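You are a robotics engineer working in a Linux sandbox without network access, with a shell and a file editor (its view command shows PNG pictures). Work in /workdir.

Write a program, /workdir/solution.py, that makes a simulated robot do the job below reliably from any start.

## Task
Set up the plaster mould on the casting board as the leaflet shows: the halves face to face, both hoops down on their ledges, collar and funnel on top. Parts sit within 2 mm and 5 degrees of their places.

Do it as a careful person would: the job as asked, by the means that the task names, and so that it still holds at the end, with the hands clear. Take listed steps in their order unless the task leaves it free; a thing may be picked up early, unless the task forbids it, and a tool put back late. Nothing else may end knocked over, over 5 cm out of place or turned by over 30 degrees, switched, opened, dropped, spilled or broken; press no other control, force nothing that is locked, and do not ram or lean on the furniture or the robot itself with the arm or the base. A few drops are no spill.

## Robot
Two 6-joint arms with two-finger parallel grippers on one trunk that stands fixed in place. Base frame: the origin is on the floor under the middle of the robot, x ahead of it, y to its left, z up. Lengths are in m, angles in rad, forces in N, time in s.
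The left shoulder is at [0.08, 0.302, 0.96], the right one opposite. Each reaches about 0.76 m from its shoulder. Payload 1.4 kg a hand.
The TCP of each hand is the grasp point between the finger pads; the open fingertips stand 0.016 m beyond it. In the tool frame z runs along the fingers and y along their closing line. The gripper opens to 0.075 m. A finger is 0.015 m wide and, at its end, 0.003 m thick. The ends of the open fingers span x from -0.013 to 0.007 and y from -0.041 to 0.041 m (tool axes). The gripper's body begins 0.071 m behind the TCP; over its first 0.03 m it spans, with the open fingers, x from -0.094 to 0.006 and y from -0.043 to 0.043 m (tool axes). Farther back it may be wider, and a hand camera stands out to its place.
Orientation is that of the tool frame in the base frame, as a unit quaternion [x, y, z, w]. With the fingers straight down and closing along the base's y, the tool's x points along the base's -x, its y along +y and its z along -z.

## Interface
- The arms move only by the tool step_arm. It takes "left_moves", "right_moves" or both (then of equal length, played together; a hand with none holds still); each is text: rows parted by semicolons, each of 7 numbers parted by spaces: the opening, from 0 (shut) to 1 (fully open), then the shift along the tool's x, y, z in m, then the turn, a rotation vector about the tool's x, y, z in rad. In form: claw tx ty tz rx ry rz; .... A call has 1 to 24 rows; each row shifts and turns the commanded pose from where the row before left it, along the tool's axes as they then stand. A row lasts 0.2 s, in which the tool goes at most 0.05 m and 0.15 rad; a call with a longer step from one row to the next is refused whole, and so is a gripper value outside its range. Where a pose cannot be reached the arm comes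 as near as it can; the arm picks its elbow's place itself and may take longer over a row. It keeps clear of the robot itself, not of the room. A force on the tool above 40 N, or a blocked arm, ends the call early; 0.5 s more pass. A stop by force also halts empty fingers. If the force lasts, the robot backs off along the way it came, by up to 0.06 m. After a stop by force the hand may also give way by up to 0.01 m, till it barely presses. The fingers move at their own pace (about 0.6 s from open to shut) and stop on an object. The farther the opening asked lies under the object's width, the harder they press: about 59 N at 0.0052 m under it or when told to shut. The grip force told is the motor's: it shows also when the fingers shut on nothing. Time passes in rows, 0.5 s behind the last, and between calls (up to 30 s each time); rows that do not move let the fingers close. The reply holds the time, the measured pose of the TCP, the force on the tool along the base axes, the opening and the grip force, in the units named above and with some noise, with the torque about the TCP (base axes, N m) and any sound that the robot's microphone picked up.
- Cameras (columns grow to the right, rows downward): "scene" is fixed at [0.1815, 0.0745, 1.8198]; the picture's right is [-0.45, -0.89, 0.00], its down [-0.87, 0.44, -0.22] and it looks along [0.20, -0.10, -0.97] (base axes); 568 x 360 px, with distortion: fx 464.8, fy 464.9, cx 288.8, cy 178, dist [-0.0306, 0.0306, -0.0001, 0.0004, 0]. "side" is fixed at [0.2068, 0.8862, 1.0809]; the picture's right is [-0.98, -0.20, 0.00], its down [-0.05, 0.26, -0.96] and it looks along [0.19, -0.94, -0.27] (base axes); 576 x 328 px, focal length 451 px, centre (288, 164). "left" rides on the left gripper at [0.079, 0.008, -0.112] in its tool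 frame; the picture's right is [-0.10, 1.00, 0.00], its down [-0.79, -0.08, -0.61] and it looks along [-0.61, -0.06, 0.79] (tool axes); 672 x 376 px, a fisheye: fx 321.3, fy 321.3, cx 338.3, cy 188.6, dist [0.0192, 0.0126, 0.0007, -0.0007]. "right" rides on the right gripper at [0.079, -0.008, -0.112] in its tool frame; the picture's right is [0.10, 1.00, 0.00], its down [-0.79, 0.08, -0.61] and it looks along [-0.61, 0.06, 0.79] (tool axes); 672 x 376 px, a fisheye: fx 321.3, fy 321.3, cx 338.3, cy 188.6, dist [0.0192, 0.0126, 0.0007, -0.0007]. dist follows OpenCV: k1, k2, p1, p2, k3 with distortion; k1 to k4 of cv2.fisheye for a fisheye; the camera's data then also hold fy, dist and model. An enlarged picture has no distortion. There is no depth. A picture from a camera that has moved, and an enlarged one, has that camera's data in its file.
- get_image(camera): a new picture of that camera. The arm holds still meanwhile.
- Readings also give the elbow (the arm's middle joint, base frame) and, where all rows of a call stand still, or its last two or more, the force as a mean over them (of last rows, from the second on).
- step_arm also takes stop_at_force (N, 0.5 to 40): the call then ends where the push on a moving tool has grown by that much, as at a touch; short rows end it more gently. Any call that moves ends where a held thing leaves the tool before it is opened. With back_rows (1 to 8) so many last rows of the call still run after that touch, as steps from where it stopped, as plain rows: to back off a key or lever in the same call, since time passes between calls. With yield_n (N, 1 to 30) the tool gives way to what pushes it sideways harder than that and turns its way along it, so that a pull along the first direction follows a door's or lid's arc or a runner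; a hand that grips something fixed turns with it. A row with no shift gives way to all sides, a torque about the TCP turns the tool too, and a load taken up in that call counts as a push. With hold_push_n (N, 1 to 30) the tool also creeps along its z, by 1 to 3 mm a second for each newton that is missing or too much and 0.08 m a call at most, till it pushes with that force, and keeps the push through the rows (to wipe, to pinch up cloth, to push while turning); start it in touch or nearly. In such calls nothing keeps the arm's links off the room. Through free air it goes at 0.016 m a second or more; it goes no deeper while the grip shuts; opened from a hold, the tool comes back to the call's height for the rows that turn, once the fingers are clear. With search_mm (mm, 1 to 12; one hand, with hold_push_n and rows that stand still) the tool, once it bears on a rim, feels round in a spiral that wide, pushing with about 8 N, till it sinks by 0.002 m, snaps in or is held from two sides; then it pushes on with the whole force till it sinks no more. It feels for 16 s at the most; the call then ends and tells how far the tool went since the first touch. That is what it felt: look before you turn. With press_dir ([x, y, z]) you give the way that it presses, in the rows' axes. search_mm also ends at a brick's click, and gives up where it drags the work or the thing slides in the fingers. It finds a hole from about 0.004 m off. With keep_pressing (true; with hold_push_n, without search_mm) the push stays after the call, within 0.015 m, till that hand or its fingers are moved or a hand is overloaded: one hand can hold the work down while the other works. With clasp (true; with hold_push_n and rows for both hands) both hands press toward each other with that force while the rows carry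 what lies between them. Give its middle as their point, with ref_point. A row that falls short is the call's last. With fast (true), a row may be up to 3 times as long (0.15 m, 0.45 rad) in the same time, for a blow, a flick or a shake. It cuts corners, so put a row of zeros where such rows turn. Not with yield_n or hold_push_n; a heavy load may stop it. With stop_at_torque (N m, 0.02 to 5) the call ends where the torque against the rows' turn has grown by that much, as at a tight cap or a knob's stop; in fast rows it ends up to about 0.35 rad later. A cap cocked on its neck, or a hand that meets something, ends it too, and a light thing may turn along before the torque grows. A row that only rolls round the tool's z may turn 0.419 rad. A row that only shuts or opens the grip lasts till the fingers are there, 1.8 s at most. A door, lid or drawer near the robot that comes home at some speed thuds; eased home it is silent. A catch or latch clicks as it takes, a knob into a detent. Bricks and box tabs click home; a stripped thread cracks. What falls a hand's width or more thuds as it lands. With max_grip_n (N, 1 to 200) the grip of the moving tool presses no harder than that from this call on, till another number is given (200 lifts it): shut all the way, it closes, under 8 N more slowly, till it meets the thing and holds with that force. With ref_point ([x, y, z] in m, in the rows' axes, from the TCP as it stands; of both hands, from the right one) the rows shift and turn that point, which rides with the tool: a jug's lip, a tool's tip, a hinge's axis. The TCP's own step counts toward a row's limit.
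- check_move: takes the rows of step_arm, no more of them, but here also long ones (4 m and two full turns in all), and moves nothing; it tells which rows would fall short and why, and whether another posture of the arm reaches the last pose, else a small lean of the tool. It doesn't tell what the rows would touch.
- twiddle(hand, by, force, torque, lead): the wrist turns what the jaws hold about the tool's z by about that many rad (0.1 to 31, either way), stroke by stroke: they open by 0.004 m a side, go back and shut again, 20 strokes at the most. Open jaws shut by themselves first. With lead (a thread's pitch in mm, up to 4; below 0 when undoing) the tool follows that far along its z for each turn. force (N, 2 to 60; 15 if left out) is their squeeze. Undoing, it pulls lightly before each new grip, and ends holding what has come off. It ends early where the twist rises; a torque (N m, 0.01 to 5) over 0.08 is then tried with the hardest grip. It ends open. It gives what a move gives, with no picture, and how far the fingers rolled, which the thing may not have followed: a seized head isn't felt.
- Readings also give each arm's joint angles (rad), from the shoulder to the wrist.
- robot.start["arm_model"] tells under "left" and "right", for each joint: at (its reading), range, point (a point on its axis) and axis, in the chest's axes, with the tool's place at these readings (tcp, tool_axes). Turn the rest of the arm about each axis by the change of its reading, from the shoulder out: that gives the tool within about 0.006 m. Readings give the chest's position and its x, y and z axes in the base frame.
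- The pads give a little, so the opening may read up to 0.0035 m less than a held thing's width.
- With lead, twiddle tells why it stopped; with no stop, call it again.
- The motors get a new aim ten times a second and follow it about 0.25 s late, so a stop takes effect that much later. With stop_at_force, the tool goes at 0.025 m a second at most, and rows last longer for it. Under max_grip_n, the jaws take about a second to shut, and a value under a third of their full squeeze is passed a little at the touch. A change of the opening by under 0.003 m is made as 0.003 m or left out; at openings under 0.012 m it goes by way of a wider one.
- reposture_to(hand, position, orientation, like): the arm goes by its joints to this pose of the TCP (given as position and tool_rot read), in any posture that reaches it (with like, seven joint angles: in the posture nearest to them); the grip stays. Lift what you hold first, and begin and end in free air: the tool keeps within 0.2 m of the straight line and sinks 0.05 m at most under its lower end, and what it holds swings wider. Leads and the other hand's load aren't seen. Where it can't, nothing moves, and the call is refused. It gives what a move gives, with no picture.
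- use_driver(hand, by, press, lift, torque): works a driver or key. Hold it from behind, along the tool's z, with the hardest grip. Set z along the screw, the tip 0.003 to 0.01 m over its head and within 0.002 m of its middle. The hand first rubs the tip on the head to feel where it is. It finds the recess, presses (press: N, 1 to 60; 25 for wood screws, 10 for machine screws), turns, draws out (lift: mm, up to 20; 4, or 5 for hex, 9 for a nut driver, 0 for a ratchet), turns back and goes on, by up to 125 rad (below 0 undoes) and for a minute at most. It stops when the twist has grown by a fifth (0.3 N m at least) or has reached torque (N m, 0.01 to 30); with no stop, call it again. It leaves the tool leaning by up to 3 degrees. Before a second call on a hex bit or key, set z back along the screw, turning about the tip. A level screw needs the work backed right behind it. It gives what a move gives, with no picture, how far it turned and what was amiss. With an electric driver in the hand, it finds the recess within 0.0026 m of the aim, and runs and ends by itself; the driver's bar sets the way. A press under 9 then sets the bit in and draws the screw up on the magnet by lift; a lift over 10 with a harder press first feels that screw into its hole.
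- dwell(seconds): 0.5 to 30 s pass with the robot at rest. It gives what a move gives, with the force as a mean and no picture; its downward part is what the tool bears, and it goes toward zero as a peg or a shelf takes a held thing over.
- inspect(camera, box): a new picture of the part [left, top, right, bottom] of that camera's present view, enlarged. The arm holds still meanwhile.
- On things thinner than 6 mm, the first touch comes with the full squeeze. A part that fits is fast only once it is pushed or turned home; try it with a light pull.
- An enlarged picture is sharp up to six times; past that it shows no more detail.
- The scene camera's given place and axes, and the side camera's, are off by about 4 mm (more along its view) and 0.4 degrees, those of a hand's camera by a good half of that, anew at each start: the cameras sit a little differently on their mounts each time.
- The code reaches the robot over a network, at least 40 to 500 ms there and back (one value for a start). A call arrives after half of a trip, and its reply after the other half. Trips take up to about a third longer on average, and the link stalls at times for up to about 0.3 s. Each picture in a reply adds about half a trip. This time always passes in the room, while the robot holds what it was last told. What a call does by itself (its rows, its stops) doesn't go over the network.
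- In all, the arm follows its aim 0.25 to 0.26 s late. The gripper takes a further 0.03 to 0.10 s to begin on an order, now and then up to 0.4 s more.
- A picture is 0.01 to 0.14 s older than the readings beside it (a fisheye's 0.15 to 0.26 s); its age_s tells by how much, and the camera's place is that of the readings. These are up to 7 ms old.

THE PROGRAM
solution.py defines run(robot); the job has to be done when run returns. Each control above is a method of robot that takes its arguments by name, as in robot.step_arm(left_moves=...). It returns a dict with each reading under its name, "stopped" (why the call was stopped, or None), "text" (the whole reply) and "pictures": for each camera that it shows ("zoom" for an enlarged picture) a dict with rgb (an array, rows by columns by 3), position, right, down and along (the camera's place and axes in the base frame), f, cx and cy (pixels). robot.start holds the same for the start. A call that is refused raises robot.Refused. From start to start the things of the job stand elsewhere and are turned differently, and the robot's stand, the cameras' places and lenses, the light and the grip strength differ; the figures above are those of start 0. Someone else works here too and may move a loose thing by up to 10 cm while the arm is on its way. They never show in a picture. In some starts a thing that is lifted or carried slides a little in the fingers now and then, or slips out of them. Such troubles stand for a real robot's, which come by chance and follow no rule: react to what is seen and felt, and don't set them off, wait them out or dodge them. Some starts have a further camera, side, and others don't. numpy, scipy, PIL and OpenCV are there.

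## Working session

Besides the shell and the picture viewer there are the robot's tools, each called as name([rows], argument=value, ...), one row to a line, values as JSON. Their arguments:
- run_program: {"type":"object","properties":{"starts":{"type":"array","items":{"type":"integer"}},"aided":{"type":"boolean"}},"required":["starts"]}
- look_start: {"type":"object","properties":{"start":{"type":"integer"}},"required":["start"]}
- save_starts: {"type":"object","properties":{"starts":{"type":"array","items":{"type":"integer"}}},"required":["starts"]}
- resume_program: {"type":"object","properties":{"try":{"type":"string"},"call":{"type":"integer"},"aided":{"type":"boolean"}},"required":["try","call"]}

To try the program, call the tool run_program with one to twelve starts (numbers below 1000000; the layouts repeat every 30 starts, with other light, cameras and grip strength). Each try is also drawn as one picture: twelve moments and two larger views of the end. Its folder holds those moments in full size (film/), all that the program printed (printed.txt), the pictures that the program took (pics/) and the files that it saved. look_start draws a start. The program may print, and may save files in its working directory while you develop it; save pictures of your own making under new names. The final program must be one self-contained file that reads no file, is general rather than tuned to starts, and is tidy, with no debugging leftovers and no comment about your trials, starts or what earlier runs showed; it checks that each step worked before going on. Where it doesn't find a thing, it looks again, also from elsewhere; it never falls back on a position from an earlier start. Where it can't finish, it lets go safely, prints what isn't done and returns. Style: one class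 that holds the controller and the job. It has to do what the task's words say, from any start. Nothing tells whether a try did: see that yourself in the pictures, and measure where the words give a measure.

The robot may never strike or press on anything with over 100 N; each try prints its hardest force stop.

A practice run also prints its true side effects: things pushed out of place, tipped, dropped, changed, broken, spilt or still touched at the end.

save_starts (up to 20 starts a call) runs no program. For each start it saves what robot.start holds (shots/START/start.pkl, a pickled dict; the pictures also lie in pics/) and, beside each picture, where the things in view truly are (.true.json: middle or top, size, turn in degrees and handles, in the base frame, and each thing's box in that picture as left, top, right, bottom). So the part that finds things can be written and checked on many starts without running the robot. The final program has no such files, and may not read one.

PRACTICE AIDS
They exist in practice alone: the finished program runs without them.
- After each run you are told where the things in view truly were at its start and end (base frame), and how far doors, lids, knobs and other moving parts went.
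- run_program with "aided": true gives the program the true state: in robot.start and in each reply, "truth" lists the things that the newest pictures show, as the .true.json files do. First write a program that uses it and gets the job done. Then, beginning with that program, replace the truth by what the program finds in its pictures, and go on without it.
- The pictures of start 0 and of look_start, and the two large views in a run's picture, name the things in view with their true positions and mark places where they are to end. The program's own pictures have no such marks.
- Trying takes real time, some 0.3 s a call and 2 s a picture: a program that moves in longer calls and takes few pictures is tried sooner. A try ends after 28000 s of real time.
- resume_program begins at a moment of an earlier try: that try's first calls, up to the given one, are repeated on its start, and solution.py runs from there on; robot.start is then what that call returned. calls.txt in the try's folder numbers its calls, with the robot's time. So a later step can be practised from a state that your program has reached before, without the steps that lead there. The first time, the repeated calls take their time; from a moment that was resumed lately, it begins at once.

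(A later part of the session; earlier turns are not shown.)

View /tmp/m.png

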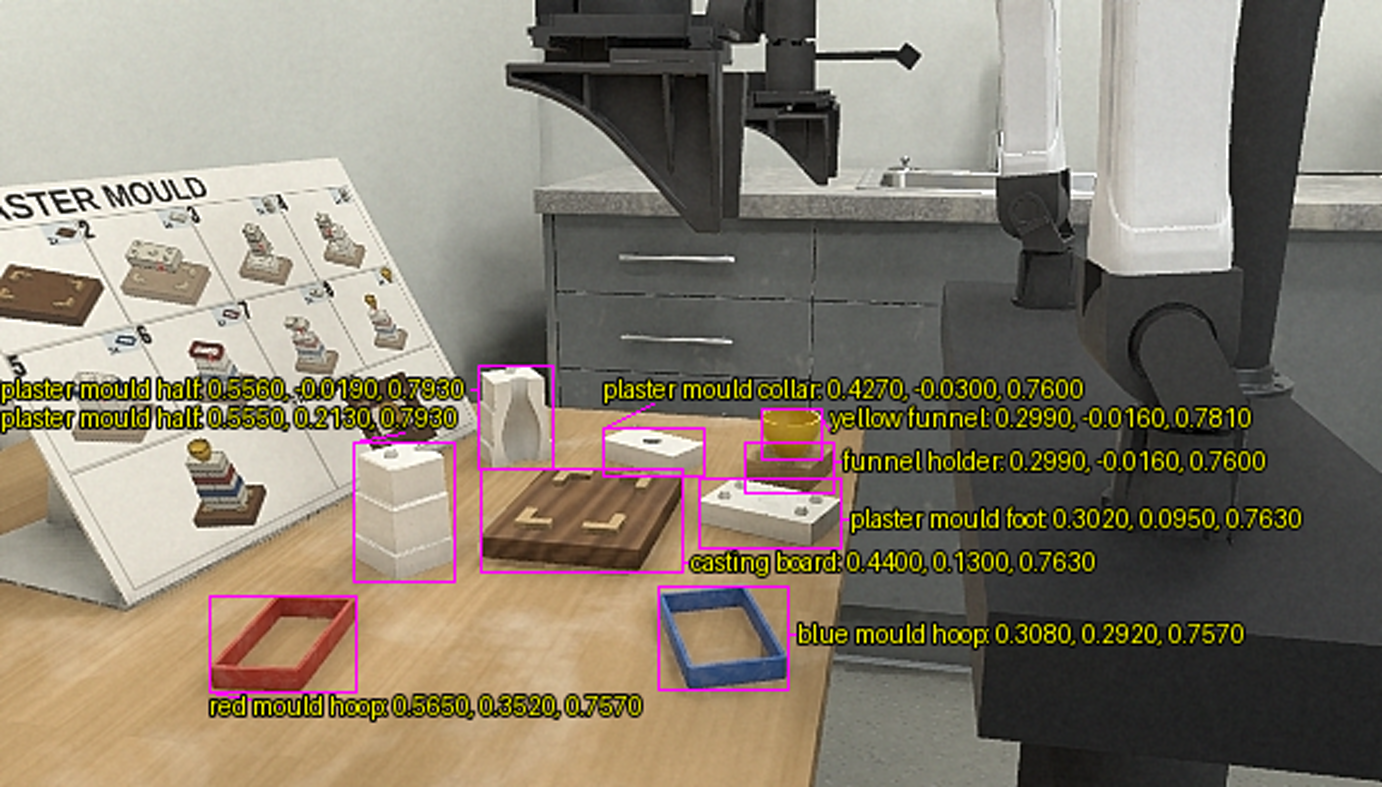

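```bash
cd /workdir && wc -l src/*.py && cat src/a_base.py src/b_paints.py src/c_vision.py
```

```text
    77 src/a_base.py
    13 src/b_paints.py
   115 src/c2_search.py
   304 src/c_vision.py
    59 src/d_shapes.py
   155 src/e_arm.py
   148 src/f_kit.py
   261 src/g_motion.py
   293 src/h_sight.py
   157 src/i_plan.py
   219 src/j_job.py
   165 src/z_debug.py
  1966 total
"""Sets up the plaster mould on its casting board: foot, both halves, blue hoop, red hoop, collar, funnel."""
from copy import copy
from itertools import chain, product
from types import SimpleNamespace as Record

import cv2
import numpy as np
from scipy.spatial.transform import Rotation

MM = 0.001
DEG = np.pi / 180
TABLE = 0.75
UP = np.array([0.0, 0.0, 1.0])
DOWNWARD = np.diag([-1.0, 1, -1])


# ---------------------------------------------------------------- poses

def turn(axis, angle):
    """Rotation matrices about a coordinate axis (0, 1 or 2), for one angle or an array of them."""
    angle = np.asarray(angle, float)
    i, j = (axis + 1) % 3, (axis + 2) % 3
    out = np.zeros(angle.shape + (3, 3))
    out[..., axis, axis] = 1
    out[..., i, i] = out[..., j, j] = np.cos(angle)
    out[..., j, i] = np.sin(angle)
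    out[..., i, j] = -np.sin(angle)
    return out


def pose(place=(0, 0, 0), axes=np.eye(3)):
    place, axes = np.asarray(place, float), np.asarray(axes, float)
    out = np.zeros(np.broadcast_shapes(place.shape[:-1], axes.shape[:-2]) + (4, 4))
    out[..., :3, :3], out[..., :3, 3], out[..., 3, 3] = axes, place, 1
    return out


def inverse(frame):
    return np.linalg.inv(frame)


def carry(frame, points):
    """Points given in a frame, expressed in that frame's parent."""
    return points @ np.swapaxes(frame[..., :3, :3], -1, -2) + frame[..., None, :3, 3]


def shifted(frame, by):
    out = frame.copy()
    out[..., :3, 3] += by
    return out


def nudged(frame, step):
    """A frame shifted by step[:3] and turned about its own origin by step[3:], both along the parent's axes."""
    return pose(frame[:3, 3] + step[:3], Rotation.from_rotvec(step[3:]).as_matrix() @ frame[:3, :3])


def gap(start, end):
    """The step that nudges one frame onto another."""
    return np.r_[end[:3, 3] - start[:3, 3], Rotation.from_matrix(end[:3, :3] @ start[:3, :3].T).as_rotvec()]


def size(vector):
    return float(np.linalg.norm(vector))


def heading(frame):
    return float(np.arctan2(frame[1, 0], frame[0, 0]))


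def tilt(frame):
    return float(np.arccos(np.clip(frame[2, 2], -1, 1)))


def levelled(frame, height):
    return pose([*frame[:2, 3], height], turn(2, heading(frame)))


# ---------------------------------------------------------------- how things look

COLOURS = {"table": (180, 148, 106), "board": (104, 79, 59), "cleat": (190, 160, 116), "plaster": (200, 191, 175),
           "blue": (76, 98, 143), "red": (178, 76, 62), "yellow": (170, 128, 30),
           "paper": (195, 186, 166), "finger": (55, 53, 51), "unknown": (115, 114, 104)}
PAINTS = list(COLOURS)
CREASED = [PAINTS.index(name) for name in ("plaster", "blue", "red")]
CREASE_STEP, RIM_STEP = 0.2, 0.35
TONE_SPREAD = np.array([0.3, 0.12, 0.07])
LABEL_SPREAD = np.array([0.25, 0.09, 0.06])
EDGE_SPACING = 1.5 * MM
EASEL_WIDTH, EASEL_DEPTH, EASEL_HEIGHT, CLUTTER_HEIGHT = 422, 145, 265, 100

# ---------------------------------------------------------------- solids and rays

def ring(x0, x1, y0, y1, z, corner=0.0):
    """A level rectangle in mm, counter-clockwise, with its corners cut off if asked."""
    if corner:
        c = corner
        points = [(x0 + c, y0), (x1 - c, y0), (x1, y0 + c), (x1, y1 - c),
                  (x1 - c, y1), (x0 + c, y1), (x0, y1 - c), (x0, y0 + c)]
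    else:
        points = [(x0, y0), (x1, y0), (x1, y1), (x0, y1)]
    return np.array([(x, y, z) for x, y in points], float)


def circle(x, y, radius, z, sides=12):
    angles = np.arange(sides) * 2 * np.pi / sides
    return np.c_[x + radius * np.cos(angles), y + radius * np.sin(angles), np.full(sides, z)]


def solid(paint, *rings, edged=True):
    """The convex solid lofted through some rings (mm)."""
    rings = np.array(rings) * MM
    onward = np.roll(rings, -1, axis=1)
    middle = rings.mean((0, 1))
    normals = np.r_[np.cross(onward[:-1] - rings[1:], onward[1:] - rings[:-1]).reshape(-1, 3),
                    np.cross(rings[[0, -1]], onward[[0, -1]]).sum(1)]
    anchors = np.r_[rings[:-1].reshape(-1, 3), rings[[0, -1], 0]]
    normals *= np.sign(((anchors - middle) * normals).sum(1))[:, None] / np.linalg.norm(normals, axis=1)[:, None]
    corners = rings.reshape(-1, 3)
    edges = np.r_[np.stack([rings, onward], 2).reshape(-1, 2, 3), np.stack([rings[:-1], rings[1:]], 2).reshape(-1, 2, 3)]
    return Record(paint=PAINTS.index(paint), normals=normals, offsets=(corners @ normals.T).max(0), corners=corners,
                  edges=edges if edged else edges[:0], middle=middle, radius=np.linalg.norm(corners - middle, axis=1).max())


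def box(paint, x0, x1, y0, y1, z0, z1, bevel=0.0, edged=True):
    if not bevel:
        return solid(paint, ring(x0, x1, y0, y1, z0), ring(x0, x1, y0, y1, z1), edged=edged)
    b = bevel
    return solid(paint, ring(x0, x1, y0, y1, z0, b), ring(x0, x1, y0, y1, z1 - b, b),
                 ring(x0 + b, x1 - b, y0 + b, y1 - b, z1, b / 5), edged=edged)


def shape(solids):
    """Solids with points strung along their edges."""
    points, tangents = [np.zeros((0, 3))], [np.zeros((0, 3))]
    for a, b in np.concatenate([s.edges for s in solids]):
        count = int(size(b - a) / EDGE_SPACING + 0.3)
        points.append(a + np.outer((np.arange(count) + 0.5) / max(count, 1), b - a))
        tangents.append(np.tile((b - a) / max(size(b - a), 1e-9), (count, 1)))
    points, tangents = np.concatenate(points), np.concatenate(tangents)
    corners = np.concatenate([s.corners for s in solids])
    low, high = corners.min(0), corners.max(0)
    return Record(solids=solids, points=points, tangents=tangents, corners=corners,
                  low=low, high=high, middle=(low + high) / 2, radius=size(high - low) / 2)


def untraced(form):
    return Record(**{**vars(form), "points": form.points[:0], "tangents": form.tangents[:0]})


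def cast(bodies, origin, rays):
    """For each unit ray from the origin: the distance, body (-1: none), paint and normal of the first face it hits."""
    reach, owner = np.full(len(rays), np.inf), np.full(len(rays), -1)
    paint, facing = np.full(len(rays), PAINTS.index("unknown")), np.tile(UP, (len(rays), 1))
    for index, body in enumerate(bodies):
        axes = body.pose[:3, :3]
        start, local = (origin - body.pose[:3, 3]) @ axes, rays @ axes
        for part in body.shape.solids:
            toward = part.middle - start
            near = np.flatnonzero(toward @ toward - np.maximum(local @ toward, 0) ** 2 < part.radius ** 2)
            if not len(near):
                continue
            rate = local[near] @ part.normals.T + 1e-12
            along = (part.offsets - part.normals @ start) / rate
            entering = np.where(rate < 0, along, -np.inf)
            face, enter = entering.argmax(1), entering.max(1)
            hit = (enter > 0) & (enter < np.where(rate > 0, along, np.inf).min(1)) & (enter < reach[near])
            near = near[hit]
            reach[near], owner[near], paint[near] = enter[hit], index, part.paint
            facing[near] = part.normals[face[hit]] @ axes.T
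    return reach, owner, paint, facing


# ---------------------------------------------------------------- pictures

def tones(rgb):
    """Brightness, red against blue and green against both, on a log scale: shading changes only the first."""
    r, g, b = np.moveaxis(np.log(np.asarray(rgb, np.float32) + 12), -1, 0)
    return np.stack([(r + g + b) / 3, r - b, g - (r + b) / 2], -1)


def make_view(picture):
    rgb = np.ascontiguousarray(picture["rgb"])
    axes = Rotation.from_matrix(np.array([picture["right"], picture["down"], picture["along"]]).T).as_matrix()
    return Record(rgb=rgb.astype(np.float32), tones=tones(cv2.GaussianBlur(rgb.astype(np.float32), (0, 0), 0.7)),
                  pose=pose(picture["position"], axes), f=float(picture["f"]),
                  centre=np.array([picture["cx"], picture["cy"]]) - 0.5, extent=np.array(rgb.shape[1::-1]))


def project(view, points):
    local = (points - view.pose[:3, 3]) @ view.pose[:3, :3]
    depth = np.maximum(local[..., 2], 1e-3)
    return view.centre + view.f * local[..., :2] / depth[..., None], depth


def rays_through(view, pixels):
    rays = np.c_[(pixels - view.centre) / view.f, np.ones(len(pixels))] @ view.pose[:3, :3].T
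    return rays / np.linalg.norm(rays, axis=1)[:, None]


def within(view, pixels, border=0):
    return ((pixels >= border) & (pixels <= view.extent - 1 - border)).all(-1)


def sample(image, pixels):
    pixels = pixels.astype(np.float32)
    return cv2.remap(image, pixels[..., 0], pixels[..., 1], cv2.INTER_LINEAR, borderMode=cv2.BORDER_REPLICATE)


def expected_edges(view, bodies, wanted, pitch=4.0):
    """The points where the wanted bodies should show an edge, and the change of tone expected across each.

    An outline parts two known paints, a crease two faces in different light; a rim stands before anything else.
    """
    eye = view.pose[:3, 3]
    points, tangents, owner = [], [], []
    for index in wanted:
        body = bodies[index]
        distance = size(carry(body.pose, body.shape.middle[None])[0] - eye)
        every = max(1, int(round(pitch * distance / view.f / EDGE_SPACING)))
        points.append(carry(body.pose, body.shape.points[::every]))
        tangents.append(body.shape.tangents[::every] @ body.pose[:3, :3].T)
        owner.append(np.full(len(points[-1]), index))
    points, tangents, owner = np.concatenate(points), np.concatenate(tangents), np.concatenate(owner)
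    pixels, depth = project(view, points)
    along = project(view, points + tangents * 0.1 * MM)[0] - pixels
    length = np.linalg.norm(along, axis=1)
    kept = np.flatnonzero(within(view, pixels, 5) & (depth > 0.03) & (length > 0.25 * view.f * 0.1 * MM / depth))
    distance = np.linalg.norm(points[kept] - eye, axis=1)
    kept = kept[cast(bodies, eye, (points[kept] - eye) / distance[:, None])[0] > distance - 0.15 * MM]
    points, owner, pixels = points[kept], owner[kept], pixels[kept]
    normal = np.c_[-along[kept, 1], along[kept, 0]] / length[kept, None]
    offsets = np.array([-3.5, -1.6, -0.05, 0.05, 1.6, 3.5])
    rays = rays_through(view, (pixels + offsets[:, None, None] * normal).reshape(-1, 2))
    reach, hit, paint, facing = (a.reshape(6, len(points), *a.shape[1:]) for a in cast(bodies, eye, rays))
    rise, change = facing[4, :, 2] - facing[1, :, 2], PAINT_TONES[paint[4]] - PAINT_TONES[paint[1]]
    plain = (paint[1] == paint[2]) & (paint[3] == paint[4])
    known = plain & (paint != PAINTS.index("unknown")).all(0)
    outline = known & (np.linalg.norm(change / TONE_SPREAD, axis=1) > 1.2)
    crease = (known & (paint[2] == paint[3]) & np.isin(paint[2], CREASED) & (np.abs(rise) > 0.6)
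              & (np.abs(facing[3, :, 2] - facing[2, :, 2]) > 0.6))
    rim = plain & ~outline & ~crease & (np.ptp(np.minimum(reach[2:4], 9), axis=0) > 4 * MM)
    change = np.where(outline[:, None], change, np.outer(np.where(crease, np.sign(rise) * CREASE_STEP, RIM_STEP), [1, 0, 0]))
    probe = change / TONE_SPREAD ** 2
    probe /= (probe * change).sum(1)[:, None]
    kept = (outline | crease | rim) & (hit[2:4] == owner).any(0)
    return Record(points=points[kept], owner=owner[kept], pixels=pixels[kept], normal=normal[kept],
                  probe=probe[kept], outline=outline[kept], rim=rim[kept])


def find_edges(view, edges, radius):
    """Searches across each expected edge; adds the offsets and strengths of the best few matches."""
    steps = np.arange(-radius - 3, radius + 4.0)
    sideways = edges.normal[:, ::-1] * [1, -1]
    lines = edges.pixels[:, None] + steps[:, None] * edges.normal[:, None]
    strips = [lines + side * sideways[:, None] for side in (-1.3, 0, 1.3)]
    level = (sum(sample(view.tones, s) for s in strips) * edges.probe[:, None]).sum(2) / 3
    slopes, jump = level[:, 3:-1] - level[:, 1:-3], level[:, 5:-1] - level[:, 1:-5]
    slopes, jump = (np.where(edges.rim[:, None], np.abs(values), values) for values in (slopes, jump))
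    slope = slopes[:, 1:-1]
    peak = (slope >= slopes[:, :-2]) & (slope > slopes[:, 2:])
    strength = np.where(peak & within(view, lines[:, 3:-3], 2), np.clip(np.minimum(jump, 2 * slope), 0, 1), 0)
    best = np.argsort(-strength * (1 - 0.3 * np.abs(steps[3:-3]) / radius), axis=1)[:, :4]
    rows = np.arange(len(best))[:, None]
    colours = sum(sample(view.rgb, s) for s in strips)[rows[..., None], best[..., None] + np.arange(7)]
    contrast = colours[:, :, 5] - colours[:, :, 1]
    share = ((colours - colours[:, :, 1:2]) * contrast[:, :, None]).sum(3) / ((contrast ** 2).sum(2)[..., None] + 1e-6)
    edges.offsets = steps[best + 3] + np.clip(1.5 - share[..., 2:5].sum(2), -1, 1)
    edges.strengths = np.where(strength[rows, best] > 0.22, strength[rows, best], 0)


def coarse_shift(view, edges, radius):
    """Some of the expected edges, and their pixels after the turn, scaling and shift that best lays them on those seen."""
    shrink = max(2.0, radius / 14)
    small = cv2.resize(view.tones, None, fx=1 / shrink, fy=1 / shrink, interpolation=cv2.INTER_AREA)
    small = cv2.GaussianBlur(small, (0, 0), 0.8)
    slopes = np.concatenate([cv2.Sobel(small, cv2.CV_32F, 1, 0), cv2.Sobel(small, cv2.CV_32F, 0, 1)], 2) * 0.36
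    reach = int(np.ceil(radius / shrink))
    pad = 3 * reach + 20
    slopes = np.pad(slopes, ((pad, pad), (pad, pad), (0, 0)))
    windows = np.lib.stride_tricks.sliding_window_view(slopes, (2 * reach + 1,) * 2, (0, 1))
    chosen = np.flatnonzero(edges.outline)
    chosen = chosen[::max(1, len(chosen) // 220)]
    weights = (edges.normal[chosen, :, None] * edges.probe[chosen, None]).reshape(-1, 6).astype(np.float32)
    middle = edges.pixels[chosen].mean(0)
    best, goal = -1.0, None
    for roll in np.arange(-(radius // 18), radius // 18 + 1) * 0.035:
        for scale in (1.0,) if radius < 30 else (0.95, 1.0, 1.05):
            moved = middle + scale * (edges.pixels[chosen] - middle) @ turn(2, roll)[:2, :2].T
            cells = np.round((moved + 0.5) / shrink - 0.5).astype(int) + pad - reach
            cells = np.clip(cells, 0, np.array(windows.shape[1::-1]) - 1)
            scores = np.clip(np.einsum("ncij,nc->nij", windows[cells[:, 1], cells[:, 0]], weights), 0, 0.7).mean(0)
            if scores.max() > best:
                row, column = np.unravel_index(scores.argmax(), scores.shape)
                best, goal = scores.max(), moved + (np.array([column, row]) - reach) * shrink
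    return chosen, goal


def levers(view, points, normal, pivot):
    """How far points move across their edges in the picture as their body is nudged about a pivot."""
    local = (points - view.pose[:3, 3]) @ view.pose[:3, :3]
    depth = local[:, 2:]
    push = np.c_[normal, -(normal * local[:, :2]).sum(1, keepdims=True) / depth] * view.f / depth @ view.pose[:3, :3].T
    return np.c_[push, np.cross(points - pivot, push)]


def pixel_spread(view, bodies, prior):
    """The largest standard deviation, in pixels, of the place of any edge in view, given the prior of a fit."""
    spread = 0.0
    for slot, body in enumerate(bodies, 1):
        points = carry(body.pose, body.shape.points[::20])
        pixels, depth = project(view, points)
        points = points[within(view, pixels) & (depth > 0.03)]
        own = np.r_[:6, 6 * slot:6 * slot + 6]
        for axis in np.eye(2) if len(points) else ():
            normal = np.tile(axis, (len(points), 1))
            rows = np.c_[-levers(view, points, normal, view.pose[:3, 3]), levers(view, points, normal, body.pose[:3, 3])]
            spread = max(spread, np.sqrt(((rows @ prior[np.ix_(own, own)]) * rows).sum(1).mean()))
    return spread


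def share_found(found, weights, pushes):
    """The share of a body's edges that was found; less if those that would show a shift in some direction are missing."""
    share, pushes = found.sum() / (weights.sum() + 3), pushes / np.linalg.norm(pushes, axis=1)[:, None]
    seen, expected = pushes[found].T @ pushes[found] + 5 * share * np.eye(3), weights * pushes.T @ pushes + 5 * np.eye(3)
    return min(share, 1.7 * np.linalg.eigvals(np.linalg.solve(expected, seen)).real.min())


def fit(view, bodies, free, prior, radii, coarse=0):
    """Nudges the camera and the free bodies until their edges lie on those in the picture.

    prior is the joint covariance of the nudges of the camera and of each free body; radii are the successive search
    distances in pixels, and coarse that of a first wide search. The result holds the new poses, the share of each
    body's edges that was found, and the terms (pull, firmness) of a Kalman update in those nudges.
    """
    view, bodies = Record(**vars(view)), [Record(shape=b.shape, pose=b.pose) for b in bodies]
    movers = [view] + [bodies[i] for i in free]
    before = [mover.pose for mover in movers]
    result = Record(nudges=np.zeros(len(prior)), pull=np.zeros(len(prior)), firmness=np.zeros(prior.shape))

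    def attach(edges):
        edges.slot = np.argmax(edges.owner[:, None] == np.array(free), axis=1) + 1
        frames = inverse(np.array([mover.pose for mover in movers]))[edges.slot]
        edges.local = carry(frames, edges.points[:, None])[:, 0]

    def linearise(edges, normal):
        frames = np.array([mover.pose for mover in movers])[edges.slot]
        points, rows = carry(frames, edges.local[:, None])[:, 0], np.zeros((len(normal), len(movers), 6))
        rows[:, 0] = -levers(view, points, normal, view.pose[:3, 3])
        rows[np.arange(len(rows)), edges.slot] = levers(view, points, normal, frames[:, :3, 3])
        return project(view, points)[0], rows.reshape(len(rows), -1)

    def solve(rows, misses, weights):
        information = rows.T @ (rows * weights[:, None])
        damping = inverse(np.eye(len(prior)) + information @ prior)
        result.pull = damping @ (rows.T @ (weights * misses) + information @ result.nudges)
        result.firmness, result.nudges = damping @ information, prior @ result.pull
        for mover, frame, step in zip(movers, before, result.nudges.reshape(-1, 6)):
            mover.pose = nudged(frame, step)

    edges = expected_edges(view, bodies, free)
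    if coarse and edges.outline.sum() > 15:
        chosen, goal = coarse_shift(view, edges, coarse)
        edges = Record(points=edges.points[chosen], owner=edges.owner[chosen])
        attach(edges)
        for _ in range(3):
            (pixels, across), (_, down) = (linearise(edges, np.tile(axis, (len(goal), 1))) for axis in np.eye(2))
            solve(np.r_[across, down], (goal - pixels).T.ravel(), np.full(2 * len(goal), 1 / 900))
    for number, radius in enumerate(radii):
        if number or coarse:
            edges = expected_edges(view, bodies, free)
        edges.found = np.zeros(len(edges.points), bool)
        if not len(edges.points):
            break
        find_edges(view, edges, radius)
        attach(edges)
        for slack in np.geomspace(radius * 0.7, max(0.8, radius * 0.2), 6):
            pixels, rows = linearise(edges, edges.normal)
            misses = edges.offsets - ((pixels - edges.pixels) * edges.normal).sum(1)[:, None]
            belief = edges.strengths / (1 + (misses / slack) ** 2) ** 2
            pick = (np.arange(len(belief)), belief.argmax(1))
            solve(rows, misses[pick], belief[pick] * np.where(edges.outline, 1, 0.4) / (2 + slack ** 2))
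            edges.found = (np.abs(misses[pick]) < 1.3) & (edges.strengths[pick] > 0)
    owned, weights = [edges.owner == i for i in free], np.where(edges.outline | edges.found, 1, 0.2)
    pushes, creases = levers(view, edges.points, edges.normal, UP)[:, :3], ~edges.outline & ~edges.rim
    result.edges, result.eye, result.poses = edges, view.pose, [mover.pose for mover in movers[1:]]
    result.counts = np.array([int(weights[own].sum()) for own in owned])
    result.supports = np.array([share_found(edges.found[own], weights[own], pushes[own]) for own in owned])
    result.merits = np.array([2 * edges.found[own].sum() for own in owned]) - result.counts
    result.creases = np.array([edges.found[own & creases].sum() / ((own & creases).sum() + 10) for own in owned])
    return result


PAINT_TONES = tones(list(COLOURS.values()))
```

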